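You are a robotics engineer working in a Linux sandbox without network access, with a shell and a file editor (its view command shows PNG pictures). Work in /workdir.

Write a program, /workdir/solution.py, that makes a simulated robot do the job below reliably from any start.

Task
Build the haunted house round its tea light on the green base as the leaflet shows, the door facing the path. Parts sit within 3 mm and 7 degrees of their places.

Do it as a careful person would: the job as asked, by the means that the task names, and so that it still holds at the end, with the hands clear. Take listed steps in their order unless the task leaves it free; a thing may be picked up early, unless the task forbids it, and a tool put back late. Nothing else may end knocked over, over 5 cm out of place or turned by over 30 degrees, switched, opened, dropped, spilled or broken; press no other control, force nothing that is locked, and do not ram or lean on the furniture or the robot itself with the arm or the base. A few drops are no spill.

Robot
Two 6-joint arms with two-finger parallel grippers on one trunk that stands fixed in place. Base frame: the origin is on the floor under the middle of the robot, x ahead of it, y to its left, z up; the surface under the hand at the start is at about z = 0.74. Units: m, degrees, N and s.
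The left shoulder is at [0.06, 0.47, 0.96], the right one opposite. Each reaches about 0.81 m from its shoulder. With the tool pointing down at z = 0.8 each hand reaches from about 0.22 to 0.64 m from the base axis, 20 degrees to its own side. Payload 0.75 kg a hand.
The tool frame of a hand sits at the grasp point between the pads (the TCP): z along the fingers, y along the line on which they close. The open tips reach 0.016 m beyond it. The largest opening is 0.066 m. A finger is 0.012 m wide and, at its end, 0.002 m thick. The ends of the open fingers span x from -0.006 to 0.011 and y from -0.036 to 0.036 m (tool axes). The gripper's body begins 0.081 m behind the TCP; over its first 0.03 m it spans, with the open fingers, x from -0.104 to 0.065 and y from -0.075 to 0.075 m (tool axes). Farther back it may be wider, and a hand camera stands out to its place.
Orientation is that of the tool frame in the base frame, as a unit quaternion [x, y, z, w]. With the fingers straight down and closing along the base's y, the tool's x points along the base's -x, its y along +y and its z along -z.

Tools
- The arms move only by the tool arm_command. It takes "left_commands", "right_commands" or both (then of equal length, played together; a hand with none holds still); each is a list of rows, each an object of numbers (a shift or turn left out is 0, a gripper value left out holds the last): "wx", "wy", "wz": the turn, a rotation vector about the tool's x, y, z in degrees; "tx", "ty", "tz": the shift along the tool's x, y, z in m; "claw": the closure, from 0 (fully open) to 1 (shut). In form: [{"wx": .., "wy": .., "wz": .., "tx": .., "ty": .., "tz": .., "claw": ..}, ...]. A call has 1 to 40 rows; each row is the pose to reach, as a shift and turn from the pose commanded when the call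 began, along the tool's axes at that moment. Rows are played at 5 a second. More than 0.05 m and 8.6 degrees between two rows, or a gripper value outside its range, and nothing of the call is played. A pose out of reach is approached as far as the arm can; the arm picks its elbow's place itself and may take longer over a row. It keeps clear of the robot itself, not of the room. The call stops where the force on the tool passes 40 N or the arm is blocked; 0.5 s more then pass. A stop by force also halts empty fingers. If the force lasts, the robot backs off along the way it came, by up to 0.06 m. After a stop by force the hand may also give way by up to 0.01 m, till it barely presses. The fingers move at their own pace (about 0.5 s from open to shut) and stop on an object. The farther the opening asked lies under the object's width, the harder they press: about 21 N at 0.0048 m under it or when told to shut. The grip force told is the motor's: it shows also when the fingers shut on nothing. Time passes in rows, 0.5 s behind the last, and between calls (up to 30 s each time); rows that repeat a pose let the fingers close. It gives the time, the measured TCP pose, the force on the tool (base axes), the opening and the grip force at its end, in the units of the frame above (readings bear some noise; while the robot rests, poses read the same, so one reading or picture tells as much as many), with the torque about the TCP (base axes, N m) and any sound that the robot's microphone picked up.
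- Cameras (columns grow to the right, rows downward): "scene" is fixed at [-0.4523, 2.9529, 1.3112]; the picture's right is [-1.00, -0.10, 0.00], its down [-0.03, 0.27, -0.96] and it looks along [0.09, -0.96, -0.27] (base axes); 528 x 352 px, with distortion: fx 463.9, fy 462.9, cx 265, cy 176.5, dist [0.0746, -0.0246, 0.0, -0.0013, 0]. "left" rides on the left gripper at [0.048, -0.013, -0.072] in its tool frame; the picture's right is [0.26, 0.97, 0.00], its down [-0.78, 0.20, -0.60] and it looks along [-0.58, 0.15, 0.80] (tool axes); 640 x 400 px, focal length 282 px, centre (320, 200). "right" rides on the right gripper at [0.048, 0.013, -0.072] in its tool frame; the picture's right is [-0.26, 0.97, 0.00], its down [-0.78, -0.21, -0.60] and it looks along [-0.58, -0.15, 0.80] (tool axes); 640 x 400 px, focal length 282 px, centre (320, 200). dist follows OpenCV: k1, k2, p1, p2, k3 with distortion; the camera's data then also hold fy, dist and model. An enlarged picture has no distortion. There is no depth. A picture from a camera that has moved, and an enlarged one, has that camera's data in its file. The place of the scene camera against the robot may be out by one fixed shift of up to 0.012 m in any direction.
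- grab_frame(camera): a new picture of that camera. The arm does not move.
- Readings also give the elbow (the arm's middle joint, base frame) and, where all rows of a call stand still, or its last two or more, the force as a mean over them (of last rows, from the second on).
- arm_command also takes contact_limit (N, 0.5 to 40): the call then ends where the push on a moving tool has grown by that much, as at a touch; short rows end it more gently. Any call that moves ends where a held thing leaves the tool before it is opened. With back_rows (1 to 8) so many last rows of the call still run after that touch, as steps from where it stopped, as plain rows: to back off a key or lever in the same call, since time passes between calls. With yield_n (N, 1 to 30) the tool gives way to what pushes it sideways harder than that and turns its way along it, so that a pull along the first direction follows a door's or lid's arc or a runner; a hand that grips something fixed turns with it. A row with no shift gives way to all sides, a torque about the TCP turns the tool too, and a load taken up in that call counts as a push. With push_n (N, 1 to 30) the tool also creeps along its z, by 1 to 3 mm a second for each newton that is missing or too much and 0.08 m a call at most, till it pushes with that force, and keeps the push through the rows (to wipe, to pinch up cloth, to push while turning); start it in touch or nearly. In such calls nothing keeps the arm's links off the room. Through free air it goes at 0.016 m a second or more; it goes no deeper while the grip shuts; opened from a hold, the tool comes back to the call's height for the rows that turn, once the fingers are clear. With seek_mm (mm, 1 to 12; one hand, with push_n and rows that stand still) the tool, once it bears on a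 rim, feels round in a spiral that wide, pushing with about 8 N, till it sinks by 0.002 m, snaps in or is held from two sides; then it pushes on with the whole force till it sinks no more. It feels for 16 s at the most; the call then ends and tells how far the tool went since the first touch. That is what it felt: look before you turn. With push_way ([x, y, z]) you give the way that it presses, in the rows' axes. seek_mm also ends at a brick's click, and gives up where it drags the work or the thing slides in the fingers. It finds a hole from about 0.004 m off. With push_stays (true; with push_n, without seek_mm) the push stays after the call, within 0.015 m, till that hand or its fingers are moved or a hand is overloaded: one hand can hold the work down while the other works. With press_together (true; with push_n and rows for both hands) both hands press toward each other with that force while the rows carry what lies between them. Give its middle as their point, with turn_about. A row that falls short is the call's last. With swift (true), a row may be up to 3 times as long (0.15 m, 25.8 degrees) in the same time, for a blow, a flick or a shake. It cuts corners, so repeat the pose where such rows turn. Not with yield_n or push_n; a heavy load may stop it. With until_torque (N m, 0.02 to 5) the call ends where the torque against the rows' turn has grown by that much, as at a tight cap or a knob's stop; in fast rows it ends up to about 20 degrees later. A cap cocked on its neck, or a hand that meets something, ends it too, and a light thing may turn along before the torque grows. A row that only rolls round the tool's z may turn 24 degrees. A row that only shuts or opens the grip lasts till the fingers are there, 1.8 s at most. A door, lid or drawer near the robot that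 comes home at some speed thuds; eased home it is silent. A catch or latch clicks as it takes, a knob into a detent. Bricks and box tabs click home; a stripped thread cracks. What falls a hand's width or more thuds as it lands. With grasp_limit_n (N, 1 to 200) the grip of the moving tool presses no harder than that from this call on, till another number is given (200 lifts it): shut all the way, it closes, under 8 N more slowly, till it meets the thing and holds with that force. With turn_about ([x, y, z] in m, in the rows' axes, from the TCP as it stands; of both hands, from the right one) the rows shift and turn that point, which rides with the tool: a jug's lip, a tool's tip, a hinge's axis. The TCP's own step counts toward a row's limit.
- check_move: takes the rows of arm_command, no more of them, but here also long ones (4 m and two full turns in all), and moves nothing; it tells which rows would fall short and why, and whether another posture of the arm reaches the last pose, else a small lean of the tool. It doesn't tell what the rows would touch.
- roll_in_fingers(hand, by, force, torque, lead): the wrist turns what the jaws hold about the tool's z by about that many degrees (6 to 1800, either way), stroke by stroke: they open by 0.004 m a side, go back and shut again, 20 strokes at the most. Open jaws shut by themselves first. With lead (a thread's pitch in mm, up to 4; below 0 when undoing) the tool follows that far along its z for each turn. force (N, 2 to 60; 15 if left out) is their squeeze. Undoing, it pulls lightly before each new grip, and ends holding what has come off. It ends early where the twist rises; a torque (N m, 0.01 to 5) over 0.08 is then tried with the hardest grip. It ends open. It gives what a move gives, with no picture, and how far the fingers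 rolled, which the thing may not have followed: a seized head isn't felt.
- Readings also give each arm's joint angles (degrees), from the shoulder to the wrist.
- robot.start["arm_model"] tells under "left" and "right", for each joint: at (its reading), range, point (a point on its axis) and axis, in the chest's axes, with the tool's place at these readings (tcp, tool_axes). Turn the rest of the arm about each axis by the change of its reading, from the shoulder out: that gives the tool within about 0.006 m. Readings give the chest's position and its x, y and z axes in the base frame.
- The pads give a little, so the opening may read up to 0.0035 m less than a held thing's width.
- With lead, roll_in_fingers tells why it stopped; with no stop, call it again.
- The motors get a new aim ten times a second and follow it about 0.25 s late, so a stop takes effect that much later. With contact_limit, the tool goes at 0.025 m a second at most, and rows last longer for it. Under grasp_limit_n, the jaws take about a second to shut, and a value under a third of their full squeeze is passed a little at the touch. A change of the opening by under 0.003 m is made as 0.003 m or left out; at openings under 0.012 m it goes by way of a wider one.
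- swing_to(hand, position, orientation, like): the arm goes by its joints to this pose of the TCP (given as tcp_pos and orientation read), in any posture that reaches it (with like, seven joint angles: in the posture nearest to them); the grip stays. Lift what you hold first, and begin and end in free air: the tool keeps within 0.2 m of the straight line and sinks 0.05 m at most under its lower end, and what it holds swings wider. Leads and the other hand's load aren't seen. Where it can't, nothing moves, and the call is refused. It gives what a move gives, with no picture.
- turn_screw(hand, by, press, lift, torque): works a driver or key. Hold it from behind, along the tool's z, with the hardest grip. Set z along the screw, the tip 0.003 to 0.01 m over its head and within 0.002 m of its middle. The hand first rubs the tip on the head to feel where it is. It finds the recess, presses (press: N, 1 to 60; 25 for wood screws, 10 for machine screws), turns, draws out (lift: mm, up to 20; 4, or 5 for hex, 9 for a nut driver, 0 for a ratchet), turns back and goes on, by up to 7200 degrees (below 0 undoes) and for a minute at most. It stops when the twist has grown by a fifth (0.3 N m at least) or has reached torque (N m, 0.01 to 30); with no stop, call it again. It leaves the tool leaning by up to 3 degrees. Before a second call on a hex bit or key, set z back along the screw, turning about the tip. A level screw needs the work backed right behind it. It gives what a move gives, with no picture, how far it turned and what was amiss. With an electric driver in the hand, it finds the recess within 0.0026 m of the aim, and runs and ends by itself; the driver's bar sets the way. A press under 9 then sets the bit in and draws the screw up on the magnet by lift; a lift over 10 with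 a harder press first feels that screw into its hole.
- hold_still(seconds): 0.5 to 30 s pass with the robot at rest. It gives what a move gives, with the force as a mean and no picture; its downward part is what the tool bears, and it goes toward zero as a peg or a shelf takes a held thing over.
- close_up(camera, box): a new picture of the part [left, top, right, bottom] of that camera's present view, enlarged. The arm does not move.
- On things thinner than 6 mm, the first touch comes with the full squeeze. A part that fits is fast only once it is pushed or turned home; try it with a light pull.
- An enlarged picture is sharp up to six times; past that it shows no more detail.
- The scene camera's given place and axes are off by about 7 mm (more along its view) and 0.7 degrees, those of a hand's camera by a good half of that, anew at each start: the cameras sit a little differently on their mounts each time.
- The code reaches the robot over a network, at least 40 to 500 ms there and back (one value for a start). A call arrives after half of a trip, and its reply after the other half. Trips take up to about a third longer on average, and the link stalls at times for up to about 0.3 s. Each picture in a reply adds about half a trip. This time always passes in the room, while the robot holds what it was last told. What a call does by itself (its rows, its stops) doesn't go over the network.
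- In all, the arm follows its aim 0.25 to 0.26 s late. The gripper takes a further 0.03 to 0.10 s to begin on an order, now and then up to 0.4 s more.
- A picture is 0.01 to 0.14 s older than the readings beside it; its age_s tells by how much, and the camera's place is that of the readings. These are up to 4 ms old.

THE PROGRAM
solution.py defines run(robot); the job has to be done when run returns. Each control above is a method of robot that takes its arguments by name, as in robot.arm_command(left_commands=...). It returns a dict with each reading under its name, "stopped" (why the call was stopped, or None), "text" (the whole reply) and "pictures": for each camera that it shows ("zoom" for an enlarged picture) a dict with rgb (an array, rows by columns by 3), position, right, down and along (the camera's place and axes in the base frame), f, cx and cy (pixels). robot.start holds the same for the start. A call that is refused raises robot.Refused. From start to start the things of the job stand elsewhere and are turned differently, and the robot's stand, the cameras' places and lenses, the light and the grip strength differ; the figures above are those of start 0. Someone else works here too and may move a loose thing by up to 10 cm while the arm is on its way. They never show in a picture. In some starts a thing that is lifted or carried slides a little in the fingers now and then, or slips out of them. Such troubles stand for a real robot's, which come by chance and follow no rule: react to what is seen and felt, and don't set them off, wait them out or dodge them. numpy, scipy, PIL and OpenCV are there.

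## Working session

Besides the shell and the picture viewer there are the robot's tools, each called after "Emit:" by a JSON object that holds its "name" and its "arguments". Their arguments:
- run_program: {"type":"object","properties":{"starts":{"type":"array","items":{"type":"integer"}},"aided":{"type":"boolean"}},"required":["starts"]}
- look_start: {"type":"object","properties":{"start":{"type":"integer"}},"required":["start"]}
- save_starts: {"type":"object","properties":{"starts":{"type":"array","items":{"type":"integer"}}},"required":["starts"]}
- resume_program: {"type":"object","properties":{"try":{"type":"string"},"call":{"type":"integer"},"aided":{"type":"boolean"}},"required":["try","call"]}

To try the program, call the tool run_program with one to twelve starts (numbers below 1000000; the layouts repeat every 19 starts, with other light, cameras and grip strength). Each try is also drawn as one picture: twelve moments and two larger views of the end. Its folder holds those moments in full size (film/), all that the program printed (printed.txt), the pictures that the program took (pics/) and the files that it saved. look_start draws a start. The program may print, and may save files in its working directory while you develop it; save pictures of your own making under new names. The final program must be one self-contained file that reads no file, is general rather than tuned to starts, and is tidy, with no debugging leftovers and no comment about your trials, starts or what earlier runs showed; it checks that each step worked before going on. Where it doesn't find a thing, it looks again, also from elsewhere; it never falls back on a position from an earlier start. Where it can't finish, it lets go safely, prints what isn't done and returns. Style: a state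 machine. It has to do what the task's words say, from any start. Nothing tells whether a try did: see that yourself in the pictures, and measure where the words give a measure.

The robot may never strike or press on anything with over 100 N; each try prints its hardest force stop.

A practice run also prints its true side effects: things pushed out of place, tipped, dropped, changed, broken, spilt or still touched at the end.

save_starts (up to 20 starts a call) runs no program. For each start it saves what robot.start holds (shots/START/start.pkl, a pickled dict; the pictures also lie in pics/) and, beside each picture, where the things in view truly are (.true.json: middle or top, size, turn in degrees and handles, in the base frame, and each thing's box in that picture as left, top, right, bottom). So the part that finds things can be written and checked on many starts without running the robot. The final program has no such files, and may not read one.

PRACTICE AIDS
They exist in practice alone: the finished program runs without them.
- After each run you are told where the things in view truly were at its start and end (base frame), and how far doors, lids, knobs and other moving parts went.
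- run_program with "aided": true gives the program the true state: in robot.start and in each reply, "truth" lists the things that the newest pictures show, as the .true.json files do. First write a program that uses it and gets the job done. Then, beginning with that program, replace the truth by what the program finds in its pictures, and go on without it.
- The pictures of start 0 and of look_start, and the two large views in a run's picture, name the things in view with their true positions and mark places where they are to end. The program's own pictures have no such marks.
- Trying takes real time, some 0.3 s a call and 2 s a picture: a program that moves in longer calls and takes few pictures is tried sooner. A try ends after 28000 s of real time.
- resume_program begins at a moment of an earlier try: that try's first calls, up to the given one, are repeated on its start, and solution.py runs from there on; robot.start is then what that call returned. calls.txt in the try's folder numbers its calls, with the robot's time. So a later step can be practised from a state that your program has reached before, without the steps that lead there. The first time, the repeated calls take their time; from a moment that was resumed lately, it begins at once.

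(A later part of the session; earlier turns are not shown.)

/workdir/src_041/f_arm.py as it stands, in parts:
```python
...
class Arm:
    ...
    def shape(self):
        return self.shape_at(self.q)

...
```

```bash
cd /workdir; cat src/i_scout.py
```

```text
from h_plan import *
#---
# ---------------------------------------------------------------- finding things

class Scout:
    """Finds the things and keeps the room's knowledge of them true."""

    SURE = 5.5                                  # the worth of a fit that needs no closer look

    def __init__(self, room, planner):
        self.room, self.planner = room, planner
        self.refuted = []                       # where things have been looked for in vain
        self.lean = 3.5 * DEG                   # how far a part may lean; more after each that was set right

    def look(self, arm, points=None, border=0.0):
        return arm.picture(points, border).among([self.room.other(arm), self.room.deck])

    def fit(self, things, pictures, covs, doubt):
        """Fits these things together, each with what it bears without much play."""
        room, fits = self.room, []
        apart = things + [part for part in room.things if part.kind is not POST and part not in room.spare(part.kind)]
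        for thing, cov in zip(things, covs):
            views = [picture.among(room.solids(room.stack(thing, apart))) for picture in pictures]
            pose = levelled(thing.pose) if thing.kind in PLATES else thing.pose
            fits.append(Fit(views, room.whole(thing, apart)[0], pose, cov))
        return fit_surely(fits, doubt)

    def refit(self, thing, picture):
        """Corrects the pose of a thing that stands about where it is thought to; tells if it does."""
        fit = self.limbered(thing, *self.fit([thing], [picture], [level_spread(thing.pose, 4, 4, 0.7, 0.4)], 3 * MM))
        if not fit.good:
            poses = shift(thing.pose[:3, 3]) @ frame(rz(np.radians(np.arange(-45, 46, 7.5))) @ thing.pose[:3, :3])
            view = picture.among(self.room.solids(self.room.stack(thing)))
            fit = self.limbered(thing, find(view, *self.room.whole(thing), poses, 0.02, (10, 10, 0.7, 0.4)))
        if fit.good:
            thing.put(fit.pose)
        return fit.good

    def recheck(self, thing, arm):
        """Looks by this arm, and if need be from elsewhere, whether a thing stands about where
        it is thought to; if not, it is lost."""
        if not self.refit(thing, self.look(arm, thing.points(), 0.03)):
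            if not self.refit(thing, self.close_look(thing.points(), self.room.stack(thing), [arm.view().eye])):
                thing.lose()
        return not thing.lost

    def limbered(self, holder, fit):
        """The fit of a holder, made again after finding how the parts lean in its slots."""
        room = self.room
        parts = [part for part in room.stack(holder) if part.parent is holder and part.seat in room.slots]
        if not parts or fit.share < 0.45:
            return fit
        for part in parts:
            views = [picture.among([Body(room.whole(holder, [part])[0], fit.pose, 0)]) for picture in fit.pictures]
            poses = fit.pose @ part.seat.spot @ frame(rx(np.radians([0, -6, 6])))
            play = spread((0.7, 0.5, 0.5), (2, 0.7, 0.7))
            fits = [Fit(views, part.shape, pose, play).refined(2 * MM) for pose in poses]
            best = max(fits, key=lambda each: each.worth + 0.5 * (each is fits[0]))
            if best.good:
                part.place = inv(fit.pose) @ best.pose
        shape, _ = room.whole(holder)
        return Fit(fit.pictures, shape, fit.pose, level_spread(fit.pose, 1, 1, 0.7, 0.4)).refined(2 * MM)

    # ---- lost things

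    def match(self, picture, thing, at, rests, window, doubts=(30, 10, 1, 0.5)):
        """The best fit of a thing that lies near this point in one of these ways."""
        kind, (shape, colours) = thing.kind, self.room.whole(thing)
        yaws = np.radians(np.arange(-120, -59, 10) if kind is LEAFLET else np.arange(0, 360, 12))
        poses = [frame(rz(yaw), at) @ rest for rest in rests
                 for yaw in yaws[:len(yaws) if lean_of(rest) > DEG else len(yaws) // len(kind.turns) + 1]]
        return find(picture, shape, colours, poses, window, doubts)

    def steadied(self, pictures, shape, pose):
        """The fit in all of these pictures of a shape that was found in the first."""
        return Fit(pictures, shape, pose, level_spread(pose, 5, 5, 1, 0.5)).refined(3 * MM)

    def refutals(self, thing, pose):
        """The eye points from which the thing has been looked for there in vain."""
        middle = apply(pose, thing.shape.middle)
        return [eye for kind, at, eye in self.refuted if kind is thing.kind and norm(at - middle) < 0.03]

    def candidates(self, thing, pictures):
        """Fits of a lost thing in wide pictures; the best, and the nearest to where it was, come first."""
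        room, (shape, colours), found = self.room, self.room.whole(thing), []
        views, places = [picture.among(room.solids()) for picture in pictures], room.places()
        solids = [other for other in room.solids() if other.kind not in PLATES or other.kind.colours[0] in colours]
        fits = [self.match(view, thing, at, thing.kind.rests, 0.5 * shape.radius)
                for picture, view in zip(pictures, views) for at in picture.among(solids).hints(shape, colours, places)]
        if thing.place is not None:
            tops = [apply(plate.pose, 14 * MM * UP) for plate in solids
                    if plate.kind in PLATES and norm((plate.pose - thing.pose)[:2, 3]) < 0.2]
            fits += [self.match(view, thing, top, [rest], 0.08) for view in views
                     for top in tops if view.sees(top[None])[0] for rest in thing.kind.rests]

        def rank(fit):
            return (0 if thing.place is None else 10 * norm((fit.pose - thing.pose)[:2, 3])) - fit.worth

        for fit in sorted(fits, key=rank):
            new = all(norm(apply(other.pose, shape.middle) - apply(fit.pose, shape.middle)) > 0.015 for other in found)
            if len(found) < 5 and new and len(self.refutals(thing, fit.pose)) < 2:
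                views.sort(key=lambda view: view is not fit.pictures[0])
                found.append(self.steadied(list(views), shape, fit.pose))
        return sorted(found, key=rank)

    def close_look(self, points, without, used=()):
        """An enlarged picture of these points by the arm that is best placed for it."""
        options = [(*self.planner.lookout(arm, points, (0.22, 0.32, 0.42), without, None, used), arm)
                   for arm in self.room.arms if not arm.load]
        _, posture, arm = max(options, key=lambda option: option[0])
        if posture is not None:
            self.planner.go(arm, posture)
        return self.look(arm, points, 0.025)

    def confirm(self, thing, pose):
        """Looks closely whether a lost thing lies near this pose, and how."""
        room, kind, (shape, colours) = self.room, thing.kind, self.room.whole(thing)
        middle, used = apply(pose, kind.shape.middle), self.refutals(thing, pose)
        points, ground = Thing(kind, pose).points(), np.r_[middle[:2], apply(pose, shape.corners)[:, 2].min()]
        views = [self.close_look(points, [], used).among(room.solids())]
        fits = [self.match(views[0], thing, ground, [rest], 0.03) for rest in kind.rests]
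        fit = self.limbered(thing, max(fits, key=lambda fit: fit.worth + 0.3 * (fit is fits[0])))
        credit = fit.credit(colours)
        if (fit.share < 0.8 or credit < 2) and max(each.tint(colours) for each in fits) > 0.2:
            views.append(self.close_look(points, [], used + [views[0].eye]).among(room.solids()))
            lying = [self.steadied(views, shape, each.pose) for each in fits]
            leaning = tumble(views, shape, colours, pose) if len(kind.rests) > 1 else []
            fits = lying + [each for each in leaning if apply(each.pose, shape.corners)[:, 2].min() > TABLE - 3 * MM]
            credits = [each.credit(colours) - 0.6 * (each not in lying) for each in fits]
            fit, credit = fits[np.argmax(credits)], max(credits)
        if fit.good and credit > 1.5:
            thing.put(fit.pose)
        else:
            self.refuted.append((kind, middle, views[0].eye))

    def try_seats(self, thing):
        """Looks whether a lost part sits in an empty seat near which it was last, or lies on that."""
        room, last = self.room, thing.pose
        for seat in room.empty(room.slots) + sum(room.steps_left()[:1], []):
            near = norm((seat.pose - last)[:2, 3]) < 0.025
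            if thing.lost and near and seat.kind is thing.kind and not seat.support.root.lost:
                thing.settle(seat)
                (seen, _, sits), = self.gauge([thing], [self.close_look(thing.points(), [thing])])
                if not (seen and sits):
                    thing.lose()
                    self.confirm(thing, raised(seat.pose, min(seat.entry, 10 * MM)))

    def seek(self, thing, pictures):
        """Looks for a lost thing in these pictures, then closely at what resembles it and under where it was."""
        for fit in self.candidates(thing, pictures)[:2]:
            if thing.lost and fit.worth > self.SURE:
                thing.put(fit.pose)
            elif thing.lost and fit.worth > -2 and fit.tint(self.room.whole(thing)[1]) > 0.3:
                self.confirm(thing, fit.pose)
        if thing.lost and thing.place is not None:
            places, middle = self.room.places(), apply(thing.pose, thing.shape.middle)
            below = shift(places[norm((places - middle)[:, :2]).argmin()]) @ grounded(thing.shape, thing.pose[:3, :3])
            if not self.refutals(thing, below):
                self.confirm(thing, below)
        if thing.kind is WALL_RACK and not thing.lost:
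            self.find_door(thing)

    def find_door(self, holder):
        """Makes sure, by looks at the walls' faces, at which end of their holder the door wall stands."""
        room, stack, pictures = self.room, self.room.stack(holder), []
        points = np.vstack([thing.points(12) for thing in stack])
        edge_on = apply(holder.pose, grid((-0.2, 0, 0.2), [0], [0.22]))
        for _ in range(3):
            pictures.append(self.close_look(points, stack, [*edge_on, *(picture.eye for picture in pictures)]))
            fits = []
            for turn in (0, np.pi):
                with room.supposing():
                    holder.put(holder.pose @ frame(rz(turn)))
                    fit, = self.fit([holder], pictures, [level_spread(holder.pose, 4, 4, 0.7, 0.4)], 4 * MM)
                    fits.append(self.limbered(holder, fit))
            if abs(fits[0].worth - fits[1].worth) > 2:
                break
        holder.put(max(fits, key=lambda fit: fit.worth).pose)

    def sweep(self, pictures, near=()):
        """Yields wide pictures: these, or else such as the arms can take at once, and then ever
        new ones of the places that have been seen least, above all near these points."""
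        room, used = self.room, []
        arms, places = [arm for arm in room.arms if not arm.load], room.places()[::11] + 0.012 * UP
        places = places[room.gaps(places[:, None], np.zeros(1), room.solids(), False) > 0]
        wanted = np.ones(len(places)) + sum(30 * np.exp(-(norm((places - point)[:, :2]) / 0.15) ** 2) for point in near)
        close, pictures = cdist(places, places) < 0.08, pictures or [self.look(arm) for arm in arms]
        for _ in range(14):
            yield pictures
            for picture in pictures:
                wanted[picture.among(room.solids()).sees(places) & (norm(places - picture.eye) < 0.5)] *= 0.3
            patch, pictures = np.flatnonzero(close[(close @ wanted).argmax()]), []
            points = places[patch[np.argsort(-wanted[patch])[:30]]]
            for arm in arms:
                merit, posture = self.planner.lookout(arm, points, (0.22, 0.3, 0.4), used=used)
                if merit > 0:
                    self.planner.go(arm, posture)
                    pictures.append(self.look(arm))
                    used = used[-5:] + [pictures[-1].eye]
            wanted[patch] *= 0.3

    # ---- calibration

    def study(self, calibration, picture):
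        """Adds the base as this picture shows it to the calibration; tells whether it agrees."""
        base = self.room.base
        poses = base.pose @ frame(rz(np.radians([0, -4, 4, -8, 8])))
        fit = find(picture, BASE.shape, BASE.colours, poses, 0.04, (20, 4, 20, 4))
        agrees = fit.share > 0.78 and fit.count > 100 and calibration.add(picture, fit)
        if agrees:
            base.put(calibration.base)
        return agrees

    def calibrate(self, calibration, arm):
        """Views the base from the postures that tell the most about the arm's errors."""
        room, used, wanted = self.room, [], 5
        while wanted and len(used) < 9:
            corners = room.base.corners
            postures = arm.chain.lookouts(corners.mean(0), (0.27, 0.33, 0.4, 0.48), (40, 52, 64, 78))
            postures = [q for q in postures[room.clearance(arm, postures) > 0.05]
                        if not DECK.shape.hides(arm.view(q).eye, corners, 5 * MM).any()]
            posture = max(postures, key=lambda q: calibration.worth(arm.side, q) - 0.5 * np.abs(q - arm.q).max()
                          - 9 * any(np.abs(q - other).max() < 25 * DEG for other in used))
            used.append(posture)
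            self.planner.go(arm, posture)
            wanted -= self.study(calibration, self.look(arm, corners, 0.03))
        self.planner.go(arm, aside(arm))
        return wanted == 0

    # ---- parts in the hand and in the house

    def sight(self, arm, support):
        """Measures what the arm holds, together with a support if given; tells whether each was seen."""
        thing = arm.load
        things = [thing] + [support] * bool(support)
        points = np.vstack([each.points() for each in things])
        pictures = [self.look(arm), self.look(self.room.other(arm), points, 0.012)]
        pad = adjoint(inv(thing.place) @ shift(PAD))
        covs = [pad @ spread((2, 0.7, 2), (0.8, 3, 0.8)) @ pad.T]
        covs += [level_spread(each.pose, 3, 2, 0.7, 0.4) for each in things[1:]]
        fits = self.fit(things, pictures, covs, 2.5 * MM)
        if fits[0].share < 0.75:
            slid = self.slid(fits[0], arm.pose @ shift(PAD), covs[0])
            thing.put(slid.pose if slid.good else thing.pose, arm)
        if support and not fits[1].good:
            self.refit(support.root, pictures[1])
        if min(fit.share for fit in fits) < 0.75:
            fits = self.fit(things, pictures, covs, 2 * MM)
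        for each, fit in zip(things, fits):
            if fit.good:
                each.correct(fit.pose)
        return fits[0].good, fits[-1].good or not support

    def slid(self, fit, pad, cov):
        """The best fit of a held part that may have slid and turned between the pads."""
        best = fit
        for x, z, turn in np.r_[grid((0, -4, 4), (0, 4, 9), (0, -9, 9, -20, 20)), grid([0], (0, 6), range(-96, 97, 8))]:
            pose = pad @ frame(ry(turn * DEG), (x * MM, 0, z * MM)) @ inv(pad) @ fit.expected
            if best.share < 0.8:
                best = max(best, Fit(fit.pictures, fit.shape, pose, cov).refined(3 * MM), key=lambda fit: fit.worth)
        return best

    def gauge(self, parts, pictures):
        """For each of these seated parts: whether it is seen, its pose, and whether it sits well."""
        supports = list(dict.fromkeys(part.parent for part in parts))
        for support in supports:
            fit, = self.fit([support], pictures, [level_spread(support.pose, 3, 2, 0.7, 0.4)], 4 * MM)
            if fit.good:
                support.correct(fit.pose)
            else:
                self.refit(support.root, pictures[-1])
        things = list(dict.fromkeys(supports + parts))
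        covs = [spread(3, 3) if thing in parts else level_spread(thing.pose, 3, 2, 0.7, 0.4) for thing in things]
        fits = dict(zip(things, self.fit(things, pictures, covs, 2.5 * MM)))
        found = []
        for part in parts:
            fit, below = fits[part], fits[part.parent]
            seat, middle = (below if below.good else part.parent).pose @ part.seat.spot, shift(part.shape.middle)
            off = untwist(inv(seat @ middle) @ fit.pose @ middle)
            sits = norm(off[:3]) < 2.5 * MM and norm(off[3:]) < 6 * DEG and norm(off[3:5]) < self.lean
            found.append((fit.good, fit.pose, sits))
        return found

    def verify(self, part, pictures):
        """Whether a part sits well, by these pictures and more if need be; if not, notes what has become of it."""
        points = np.r_[part.points(), part.parent.points()]
        for more in (2, 1, 0):
            (seen, pose, sits), = self.gauge([part], pictures)
            if seen and sits:
                return True
            if more:
                pictures = pictures + [self.close_look(points, [part], [picture.eye for picture in pictures])]
        if seen:
            part.put(pose)
            self.lean += 0.7 * DEG
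        else:
            part.lose()
        return False
```

```bash
cd /workdir; cat src/e_vis.py; cat tools/stackup.py | head -50
```

```text
from d_kit import *
#---
# ---------------------------------------------------------------- pictures

# Hue (degrees), saturation and brightness of each colour, taking the table for white.
COLOURS = {'green': ((75, 130), (0.33, 1), (0.15, 9)), 'purple': ((240, 305), (0.24, 1), (0.1, 9)),
           'red': ((-15, 10), (0.33, 1), (0.2, 9)), 'brown': ((8, 35), (0.28, 1), (0.1, 0.95)),
           'orange': ((12, 60), (0.3, 1), (0.4, 9)), 'dark': ((-40, 320), (0, 0.5), (0, 0.45)),
           'grey': ((-40, 320), (0, 0.2), (0.3, 0.8)), 'cream': ((-40, 320), (0, 0.3), (1.1, 9)),
           'table': ((-40, 320), (0, 0.17), (0.62, 1.25))}
WORKTOP = np.array([[0.2, -0.56], [0.78, 0.56]])


class View:
    """What a hand camera sees from one pose of its tool."""

    def __init__(self, tool, mount, fingers):
        self.f, self.centre, self.size = FOCAL, np.array([319.5, 199.5]), np.array([640, 400])
        self.fingers, self.blockers = fingers, []
        self.put(tool, mount)

    def put(self, tool, mount):
        self.tool, self.camera = tool, tool @ mount
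        self.eye, self.inward = self.camera[:3, 3], inv(self.camera)

    def among(self, bodies):
        """The same view with these bodies in the way, too."""
        view = copy.copy(self)
        view.blockers = self.blockers + [(body.shape, body.pose) for body in bodies]
        return view

    def project(self, points):
        P = apply(self.inward, points)
        return P[..., :2] / np.maximum(P[..., 2:], 1e-3) * self.f + self.centre

    def onto(self, uv, height=TABLE):
        """Where the rays through these pixels come down to a height, or else end far off."""
        xy = (np.asarray(uv, float) - self.centre) / self.f
        rays = xy @ self.camera[:3, :2].T + self.camera[:3, 2]
        return self.eye + rays / np.maximum(rays[..., 2:] / (height - self.eye[2]), 0.5)

    def scale(self, point):
        """Pixels to the metre at this point."""
        return self.f / np.maximum(apply(self.inward, point)[..., 2], 0.02)

    def sees(self, points):
        uv = self.project(points)
        seen = ((uv >= 3) & (uv <= self.size - 4)).all(-1) & (apply(self.inward, points)[:, 2] > 0.02)
        for shape, pose in [(self.fingers, self.tool)] + self.blockers:
            if seen.any():
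                back = inv(pose)
                margin = MM if shape is self.fingers else 0.2 * MM
                seen[seen] = ~shape.hides(apply(back, self.eye), apply(back, points[seen]), margin)
        return seen

    def edge_points(self, shape, pose, spacing=6.0):
        """Points on the shape's visible edges (own frame), their normals in the picture,
        and whether they lie on its outline, where the normal points outward."""
        eye = apply(inv(pose), self.eye)
        a, b, n1, n2 = shape.edges.transpose(1, 0, 2)
        sight = unit(eye - (a + b) / 2)
        f1, f2 = (n1 * sight).sum(1), (n2 * sight).sum(1)
        outline = (f1 > 0) != (f2 > 0)
        shown = outline | (shape.marked & (np.minimum(f1, f2) > 0.1))
        run = self.project(apply(pose, b)) - self.project(apply(pose, a))
        due = np.where(shown & (norm(run) > 0.7), np.minimum(norm(run), 1500) / spacing, 0)
        count = np.diff(np.r_[0, np.cumsum(due)].round()).astype(int)
        k = np.repeat(np.arange(len(a)), count)
        s = (np.arange(len(k)) - np.repeat(np.cumsum(count) - count, count) + 0.5) / count[k]
        points = a[k] + s[:, None] * (b - a)[k]
        seen = self.sees(apply(pose, points))
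        seen[seen] = ~shape.hides(eye, points[seen], -0.3 * MM)
        k, points = k[seen], points[seen]
        normals = unit(run)[k][:, ::-1] * [1, -1]
        outward = self.project(apply(pose, points + 1e-4 * (n1 + n2)[k])) - self.project(apply(pose, points))
        normals[(outward * normals).sum(1) < 0] *= -1
        return points, normals, outline[k]

    def rates(self, pose, points, normals):
        """How fast these edge points move along their normals as the pose is twisted."""
        seen = self.inward @ pose
        P = apply(seen, points)
        grad = np.c_[normals, -(P[:, :2] * normals).sum(1) / P[:, 2]] * (self.f / P[:, 2:]) @ seen[:3, :3]
        return np.c_[grad, np.cross(points, grad)]

    def jitter(self, pose):
        """The covariance that the doubt about the camera's own pose lends to a pose seen by it."""
        lever = adjoint(inv(pose) @ self.camera)
        return lever @ spread(0.2, 0.05) @ lever.T


class Picture(View):
    def __init__(self, data, side, q, tool, mount, fingers, white):
        super().__init__(tool, mount, fingers)
        self.side, self.q = side, q
        self.rgb = np.ascontiguousarray(np.asarray(data['rgb'])[..., :3])
        self.f, self.centre = float(data['f']), np.array([data['cx'], data['cy']], float) - 0.5
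        self.size = np.array(self.rgb.shape[1::-1])
        self.smooth = cv2.GaussianBlur(self.rgb.astype(np.float32), (0, 0), 0.8)
        self.white = self.table_colour(white)
        self.hsv = cv2.cvtColor(cv2.GaussianBlur(self.smooth, (0, 0), 0.8) / self.white, cv2.COLOR_RGB2HSV)
        self.hsv[self.hsv[..., 0] > 320, 0] -= 360
        self.hsv[..., 2] /= self.shade()

    def pixels(self, step):
        return np.stack(np.meshgrid(*[np.arange(step // 2, n, step) for n in self.size]), -1)

    def colour_at(self, uv):
        return cv2.remap(self.smooth, uv.astype(np.float32), None, cv2.INTER_LINEAR, borderMode=cv2.BORDER_REPLICATE)

    def table_colour(self, earlier):
        uv = self.pixels(8)
        at = self.onto(uv)[..., :2]
        colours = self.colour_at(uv)[((at > WORKTOP[0]) & (at < WORKTOP[1])).all(-1)]
        ratios = colours / earlier
        pale = colours[(ratios.min(1) > 0.7 * ratios.max(1)) & (ratios.max(1) > 0.55)]
        return np.median(pale[pale.sum(1) >= np.median(pale.sum(1))], 0) if len(pale) > 200 else earlier

    def shade(self):
        """How bright the table is round each pixel."""
        bright = self.hsv[4::8, 4::8, 2]
        pale = np.float32((self.hsv[4::8, 4::8, 1] < 0.17) & (bright > 0.55))
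        weight, total = (cv2.GaussianBlur(image, (0, 0), self.f / 80) + 0.02 for image in (pale, pale * bright))
        return cv2.resize(total / weight, tuple(self.size))

    def mask(self, colours):
        return np.any([cv2.inRange(self.hsv, *np.array(COLOURS[name], float).T) for name in colours], 0)

    def shows(self, colours, uv):
        """Which of these pixels have one of the colours."""
        u, v = np.clip(uv.round().astype(int), 0, self.size - 1).T
        return self.mask(colours)[v, u]

    def hints(self, shape, colours, places):
        """The few among these places on the table where such a thing may stand, the likeliest first."""
        uv = self.pixels(4)
        free = self.sees(self.onto(uv).reshape(-1, 3)).reshape(uv.shape[:2]).astype(np.uint8)
        free = cv2.resize(cv2.erode(free, np.ones((3, 3))), tuple(self.size), interpolation=cv2.INTER_NEAREST)
        sums = np.dstack([cv2.integral(free), cv2.integral(free * self.mask(colours))])
        middles = places + UP * shape.middle[2]
        at, half = self.project(middles), 0.6 * shape.radius * self.scale(middles)[:, None]

        def box(half):
            (a, b), (c, d) = np.clip([at - half, at + half], 0, self.size).round().astype(int).transpose(0, 2, 1)
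            return sums[d, c] - sums[d, a] - sums[b, c] + sums[b, a]

        inner, ring = box(half), box(1.9 * half) - box(1.2 * half)
        score = inner[:, 1] / (inner[:, 0] + 1) - 1.5 * ring[:, 1] / (ring[:, 0] + 1)
        score[inner[:, 0] < 2.4 * half[:, 0] ** 2] = 0
        found = []
        while score.max() > 0.1 and len(found) < 3:
            found.append(places[score.argmax()])
            score[norm(places - found[-1]) < shape.radius] = 0
        return found

    def steps(self, uv, normals, reach):
        """The strongest steps of colour across each point: offsets (px) and strengths."""
        t = np.arange(-reach - 2, reach + 3.0)
        line = uv[:, None] + t[:, None] * normals[:, None]
        colour = sum(self.colour_at(line + k * normals[:, None, ::-1] * [1, -1]) for k in (-1.5, 0, 1.5)) / 3
        g = norm(colour[:, 2:] - colour[:, :-2]) / 2
        left, mid, right = g[:, :-2], g[:, 1:-1], g[:, 2:]
        peak = np.where((mid > left) & (mid >= right) & (mid > 1.5), mid, 0)
        offset = t[2:-2] + 0.5 * (left - right) / np.minimum(left - 2 * mid + right, -1e-6)
        best = np.argsort(-peak, 1)[:, :max(4, reach // 4)]
        return np.take_along_axis(offset, best, 1), np.take_along_axis(peak, best, 1)


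class Trace:
    """A shape's edge points in one picture, each with the steps of colour near it."""

    def __init__(self, picture, shape, pose, reach):
        self.picture = picture
        self.spacing = np.clip(shape.radius * picture.scale(apply(pose, shape.middle)) / 12, 2, 6)
        self.points, self.normals, _ = picture.edge_points(shape, pose, self.spacing)
        if len(self.points):
            self.uv = picture.project(apply(pose, self.points))
            self.offsets, strengths = picture.steps(self.uv, self.normals, reach)
            self.trust = strengths / (strengths + 5) * np.sqrt(strengths / np.maximum(strengths[:, :1], 1e-6))

    def weights(self, moved, scale):
        """How well each step suits its point when that has moved so far along its normal."""
        return self.trust * np.clip(1 - ((moved[..., None] - self.offsets) / scale) ** 2, 0, 1) ** 2

    def misfit(self, pose, scale, wedded):
        """How far each point lies from its likeliest step (px), and how much that counts.
        Wedded points keep to the steps on which they began."""
        moved = ((self.picture.project(apply(pose, self.points)) - self.uv) * self.normals).sum(1)
        weights = self.weights(moved * (not wedded), scale)
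        return moved - self.offsets[np.arange(len(moved)), weights.argmax(1)], weights.max(1)


class Fit:
    """A shape's pose in some pictures; it is expected near a pose that is good to `cov`."""

    def __init__(self, pictures, shape, pose, cov, expected=None):
        self.pictures, self.shape, self.pose, self.cov = pictures, shape, pose, cov
        self.expected, self.prior = pose if expected is None else expected, np.linalg.inv(cov)
        self.count = self.met = 0               # edge points looked for, and found

    @property
    def share(self):
        return self.met / (self.count + 4)

    @property
    def good(self):
        return self.share > 0.62 and self.count > 30

    @property
    def worth(self):
        return (self.met / (self.count + 4) - 0.55) * np.sqrt(self.count)

    def refined(self, doubt):
        return fit_edges([self], doubt)[0]

    def tint(self, colours):
        """How much of the shape's rim has these colours in the first picture."""
        picture = self.pictures[0]
        points, normals, outline = picture.edge_points(self.shape, self.pose, 3)
        inside = picture.project(apply(self.pose, points)) - 2.5 * normals
        return picture.shows(colours, inside[outline]).sum() / (outline.sum() + 1)

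    def credit(self, colours):
        """The worth, less what the colours say against the fit."""
        return self.worth - 6 * max(0.4 - self.tint(colours), 0)


def fit_edges(fits, doubt, guides=None):
    """Moves the shapes, which may be off by `doubt`, till their edges lie on those of the
    pictures. All cameras but the first may give a little. Guides, if given, are the poses
    in which each shape has been found in each picture by itself."""
    cameras = [picture.camera for picture in fits[0].pictures]
    drifts = np.zeros((len(cameras), 6))
    prior = block_diag(*[fit.prior for fit in fits], *[np.linalg.inv(spread(1, 0.15) * (1 if k else 1e-6))
                                                       for k in range(len(cameras))])
    first = int(np.clip(doubt * fits[0].pictures[0].scale(fits[0].pose[:3, 3]), 4, 24))

    def seen(i, k):
        return cameras[k] @ twist(drifts[k]) @ inv(cameras[k]) @ fits[i].pose

    for reach in sorted({first, (first + 4) // 2, (first + 12) // 4, 4, 3}, reverse=True):
        guided = bool(guides) and reach == first
        traces = [(i, k, Trace(picture, fit.shape, guides[i][k] if guided else seen(i, k), reach))
                  for i, fit in enumerate(fits) for k, picture in enumerate(fit.pictures)]
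        for scale in np.array([1.3, 1.0, 0.75, 0.55, 0.5]) * reach:
            H = prior.copy()
            g = prior @ np.r_[[untwist(inv(fit.expected) @ fit.pose) for fit in fits], drifts].ravel()
            tally = np.zeros((len(fits), 2), int)
            for i, k, trace in traces:
                if len(trace.points):
                    pose = seen(i, k)
                    e, w = trace.misfit(pose, scale, guided)
                    J = trace.picture.rates(pose, trace.points, trace.normals)
                    J = np.c_[J, J @ adjoint(inv(pose) @ cameras[k])]
                    weighted = J.T * w * trace.spacing / 1.5 / scale ** 2
                    used = np.r_[6 * i + np.arange(6), 6 * (len(fits) + k) + np.arange(6)]
                    H[np.ix_(used, used)] += weighted @ J
                    g[used] += weighted @ e
                    tally[i] += len(e), ((w > 0.08) & (np.abs(e) < 1.2)).sum()
            cov = np.linalg.inv(H)
            steps = -(cov @ g).reshape(-1, 6)
            drifts += steps[len(fits):]
            for i, fit in enumerate(fits):
                fit.pose, fit.cov = fit.pose @ twist(steps[i]), cov[6 * i:6 * i + 6, 6 * i:6 * i + 6]
                fit.count, fit.met = tally[i]
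    return fits


def voted(picture, shape, pose, doubt):
    """The pose, shifted across the view by up to `doubt` to the few places where most of its edges are met."""
    scale = picture.scale(apply(pose, shape.middle))
    reach = int(np.clip(doubt * scale, 6, 32))
    trace, shifts = Trace(picture, shape, pose, reach), grid(*[np.arange(-reach, reach + 1, 1.5)] * 2)
    if len(trace.points):
        votes = trace.weights(shifts @ trace.normals.T, 2.5).max(-1).sum(-1) * (1 - 0.1 * (norm(shifts) / reach) ** 2)
        for _ in range(3):
            best = shifts[votes.argmax()]
            votes[norm(shifts - best) < 4] = 0
            yield shift(picture.camera[:3, :2] @ best / scale) @ pose


def fit_alone(fit, picture, doubt):
    """The best pose of a shape in one picture, whose camera may be well off."""
    def fitted(pose, reach):
        return Fit([picture], fit.shape, pose, fit.cov + spread(2, 0.3), fit.expected).refined(reach)

    best = fitted(fit.expected, 1.5 * doubt)
    for first in (True, False):
        for pose in voted(picture, fit.shape, fit.expected if first else best.pose, 9 * MM):
            if best.share < 0.88:
                best = max(best, fitted(pose, 2 * MM), key=lambda fit: fit.worth)
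    return best.pose


def fit_surely(fits, doubt):
    """Like fit_edges; where that leaves a doubt, each shape is also sought in each picture by itself."""
    fresh = [copy.copy(fit) for fit in fits]
    if min(fit.share for fit in fit_edges(fits, doubt)) > 0.88:
        return fits
    guides = [[fit_alone(fit, picture, doubt) for picture in fit.pictures] for fit in fresh]
    return max(fits, fit_edges(fresh, 0, guides), key=lambda fits: sum(fit.worth for fit in fits))


def search(picture, shape, colours, poses, window, fineness=32):
    """Slides the shape on the level by up to `window` from each of these poses, which lie
    together, to where it suits the picture best. Returns the scores and the poses."""
    scores, poses = np.full(len(poses), -1.0), np.array(poses)
    middle = apply(poses[0], shape.middle)
    scale = picture.scale(middle)
    cell = max(1.0, shape.radius * scale / fineness)
    n = int(np.ceil(window * scale / cell))
    half = int(1.6 * shape.radius * scale / cell) + 5
    corner = picture.project(middle) - (half + n) * cell
    if not np.all(np.abs(corner) < 3000):
        return scores, poses
    warp = np.c_[np.eye(2), -corner] / cell
    size = (2 * (half + n) + 1,) * 2
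    small, tint = (cv2.warpAffine(cv2.GaussianBlur(image, (0, 0), 0.45 * cell), warp, size,
                                  borderMode=cv2.BORDER_REPLICATE)
                   for image in (picture.smooth, picture.mask(colours).astype(np.float32)))
    gy, gx = np.gradient(small, axis=(0, 1))
    across = np.array([norm(gx * np.cos(a) + gy * np.sin(a)) for a in np.arange(8) * np.pi / 8], np.float32)
    most = across.max(0) + 1e-6
    strengths = (across / most) ** 8 * most ** 2 / (most ** 2 + 25)
    answers = [cv2.blur(cv2.dilate(strength, np.ones((3, 3))), (3, 3)) for strength in strengths]
    windows = sliding_window_view(np.array(answers + [tint]), (2 * n + 1,) * 2, (1, 2))

    def mean(layer, at):
        u, v = np.clip(at.round().astype(int) - n, 0, 2 * half).T
        return windows[layer, v, u].sum(0) / (len(at) + 6)

    for k, pose in enumerate(poses):
        points, normals, outline = picture.edge_points(shape, pose, min(fineness / 12, 2.5) * cell)
        at = (picture.project(apply(pose, points)) - corner) / cell
        way = np.round(np.arctan2(normals[:, 1], normals[:, 0]) * 8 / np.pi).astype(int) % 8
        inside, outside = (at - 1.5 * normals)[outline], (at + 2 * normals)[outline]
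        score = mean(way, at) + 0.4 * mean(8, inside) - 0.2 * mean(8, outside)
        v, u = np.unravel_index(score.argmax(), score.shape)
        here = apply(pose, shape.middle)
        scores[k] = score.max()
        pose[:3, 3] += picture.onto(picture.project(here) + (np.array([u, v]) - n) * cell, here[2]) - here
    return scores, poses


def find(picture, shape, colours, poses, window, doubts):
    """The best fit that a search from these poses leads to; `doubts` as for level_spread."""
    scores, poses = search(picture, shape, colours, poses, window)
    return max((Fit([picture], shape, pose, level_spread(pose, *doubts)).refined(shape.radius / 10)
                for pose in poses[np.argsort(-scores)[:4]]), key=lambda fit: fit.worth)


def search_both(pictures, shape, colours, poses, window, fineness):
    """The poses, each put where the searches in two pictures agree, the best first."""
    scores, found = zip(*[search(picture, shape, colours, poses, window, fineness) for picture in pictures])
    middles = apply(np.array(found), shape.middle[None])[..., 0, :]
    rays = unit(middles - [[picture.eye] for picture in pictures])
    across = np.eye(3) * 1.001 - rays[..., None] * rays[..., None, :]
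    meeting = np.linalg.solve(across.sum(0), (across @ middles[..., None]).sum(0))[..., 0]
    apart = norm(np.cross(rays, meeting - middles)).sum(0) / shape.radius
    return (shift(meeting - middles[0]) @ found[0])[np.argsort(apart - np.sum(scores, 0))]


def tumble(pictures, shape, colours, near):
    """Fits, in two pictures, of a shape that lies near this pose at whatever slant."""
    chance, middle, fits = np.random.default_rng(0), shift(shape.middle), []

    def turned(pose, quaternions):
        return np.r_[[pose], pose @ middle @ frame(Rotation.from_quat(quaternions).as_matrix()) @ inv(middle)]

    def jostled(pose, turn, count):
        return turned(pose, np.c_[chance.normal(0, turn * DEG / 2, (count, 3)), np.ones(count)])

    for poses, tries in ((jostled(near, 15, 80), 3), (turned(near, chance.normal(size=(700, 4))), 8)):
        for pose in search_both(pictures, shape, colours, poses, 0.03, 12)[:tries]:
            for fineness, turn in ((16, 10), (24, 5), (32, 2.5)):
                pose = search_both(pictures, shape, colours, jostled(pose, turn, 24), shape.radius / 4, fineness)[0]
            fits.append(Fit(pictures, shape, pose, spread(5, 8)).refined(shape.radius / 10))
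    flipped = turned(max(fits, key=lambda fit: fit.worth).pose, np.eye(4)[:3])[1:]
    return fits + [Fit(pictures, shape, pose, spread(5, 8)).refined(shape.radius / 10) for pose in flipped]
"""stackup.py run...: offsets (mm, base's frame) of the upper parts from their nominal places, by the last pictures"""
from rp import *
import j_build as M
from j_build import *
def house():
    class R: start=pickle.load(open('/workdir/shots/0/start.pkl','rb')); Refused=KeyError
    b=Builder(R); room=b.room; room.base.put(np.eye(4))
    for step in room.steps:
        for seat in step: room.spare(seat.kind)[0].settle(seat)
    return b
def pics(d,n=4):
    F=sorted([f for f in glob.glob(d+'/pics/*.png')],key=lambda f:int(os.path.basename(f).split('_')[0]))[-n:]
    C=[l for l in open(d+'/calls.txt') if 'close_up' in l or 'grab_frame' in l]; out=[]
    for f in F:
        p=loadpic(f); u,_,vt=np.linalg.svd(np.c_[p['right'],p['down'],p['along']]); cam=frame(u@vt,p['position'])
        side=max(SIDES,key=lambda s:ease(Chain(s).joints(cam@inv(MOUNT[s])))+0.5*np.sign(cam[1,3]-0.05)*OUTWARD[s])
        out.append(Picture(p,side,None,cam@inv(MOUNT[side]),MOUNT[side],finger_shape(.066),np.float32([185,175,165])))
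    return out
def measure(d):
    b=house(); room=b.room; shape,colours=room.whole(room.base); good=[]
    for P in pics(d):
        fits=[find(P,shape,colours,[frame(rz(y),at) for y in np.radians(np.arange(0,360,10))],0.07,(20,4,20,4)) for at in P.hints(BASE.shape,BASE.colours,room.cells)[:1]]
        if fits and fits[0].share>0.7 and fits[0].count>500: 
            P.put(frame(np.eye(3),(0.4,0,TABLE))@inv(fits[0].pose)@P.tool,inv(P.tool)@P.camera); good.append(P)
    if len(good)<2: return print(d[-12:],'few',len(good),flush=True)
    room.base.put(shift((0.4,0,TABLE))); things=[room.base]+[t for t in room.stack(room.base) if t.kind in (STOREY,ROOF,CHIMNEY,BAT)]; nominal=[t.pose for t in things]
    for _ in range(2):
        fits=b.scout.fit(things,good,[spread(3,2)]*len(things),2.5*MM)
        for t,f in zip(things,fits):
            if f.good: t.correct(f.pose)
    B=fits[0].pose; line=[]; offs={}
    for t,f,N in list(zip(things,fits,nominal))[1:]:
        o=apply(inv(B)@f.pose,t.shape.middle)-apply(inv(nominal[0])@N,t.shape.middle); line.append(f'{t.kind.name[:4]} {o[0]*1000:4.1f} {o[1]*1000:4.1f} |{norm(o[:2])*1000:.1f}|'+'?'*(not f.good))
    print(d.split('/')[-1],len(good),' '.join(line),flush=True)
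if __name__=='__main__':
    for k in sys.argv[1:]:
        for d in runs(int(k)): measure(d)
```

View /workdir/runs/041_start199/film.png

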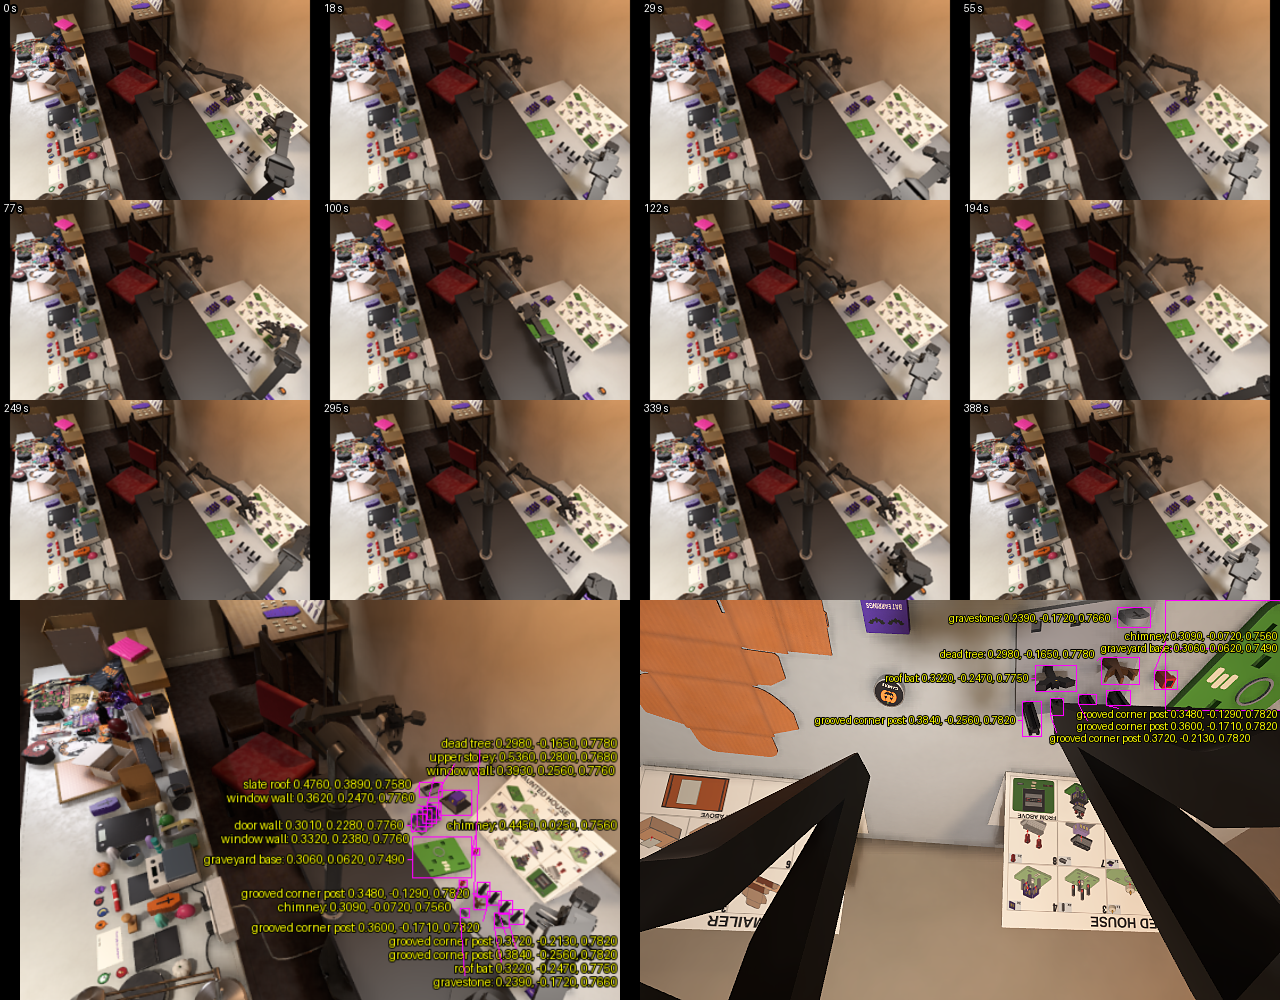

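```bash
cd /workdir; cat > /tmp/mont.py <<'E'
import sys,glob,cv2,numpy as np,os
d,out=sys.argv[1],sys.argv[2]; a,b=int(sys.argv[3]),int(sys.argv[4]); cols=int(sys.argv[5]) if len(sys.argv)>5 else 6
W=1920//cols; H=W*5//8
fs=[f for f in sorted(glob.glob(d+'/pics/*.png')) if a<=int(os.path.basename(f).split('_')[0])<=b]
ims=[]
for f in fs:
    im=cv2.imread(f); s=min(W/im.shape[1],H/im.shape[0]); im=cv2.resize(im,None,fx=s,fy=s,interpolation=cv2.INTER_AREA)
    c=np.zeros((H,W,3),np.uint8); c[:im.shape[0],:im.shape[1]]=im[:H,:W]
    cv2.putText(c,os.path.basename(f)[:-4],(3,14),0,0.5,(0,255,255),1); ims.append(c)
while len(ims)%cols: ims.append(np.zeros((H,W,3),np.uint8))
cv2.imwrite(out,np.vstack([np.hstack(ims[i:i+cols]) for i in range(0,len(ims),cols)]))
print(len(fs))
E
python /tmp/mont.py runs/041_start199 pics/m199.png 0 200 8; ls runs/041_start194/pics | wc -l; cat runs/041_start194/printed.txt; wc -l runs/041_start194/calls.txt
```

```text
58
254
Setback: the window wall does not sit well
Setback: the chimney was not gripped well
Setback: the chimney was not gripped well
Setback: the chimney was not gripped well
Setback: the chimney was not gripped well
Setback: stopped in row 8 (right hand): the force on the tool passed its limit at 40 N (the readings are from after the stop) (hand on the other arm); the commanded pose is now the measured one
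Setback: it found no way there; nothing moved
Setback: stopped in row 3 (left hand): the arm was blocked (forearm on something outside); the commanded pose is now the measured one
Setback: the roof has shifted
Not done: roof, chimney, bat, tree, gravestone.
649 runs/041_start194/calls.txt
```

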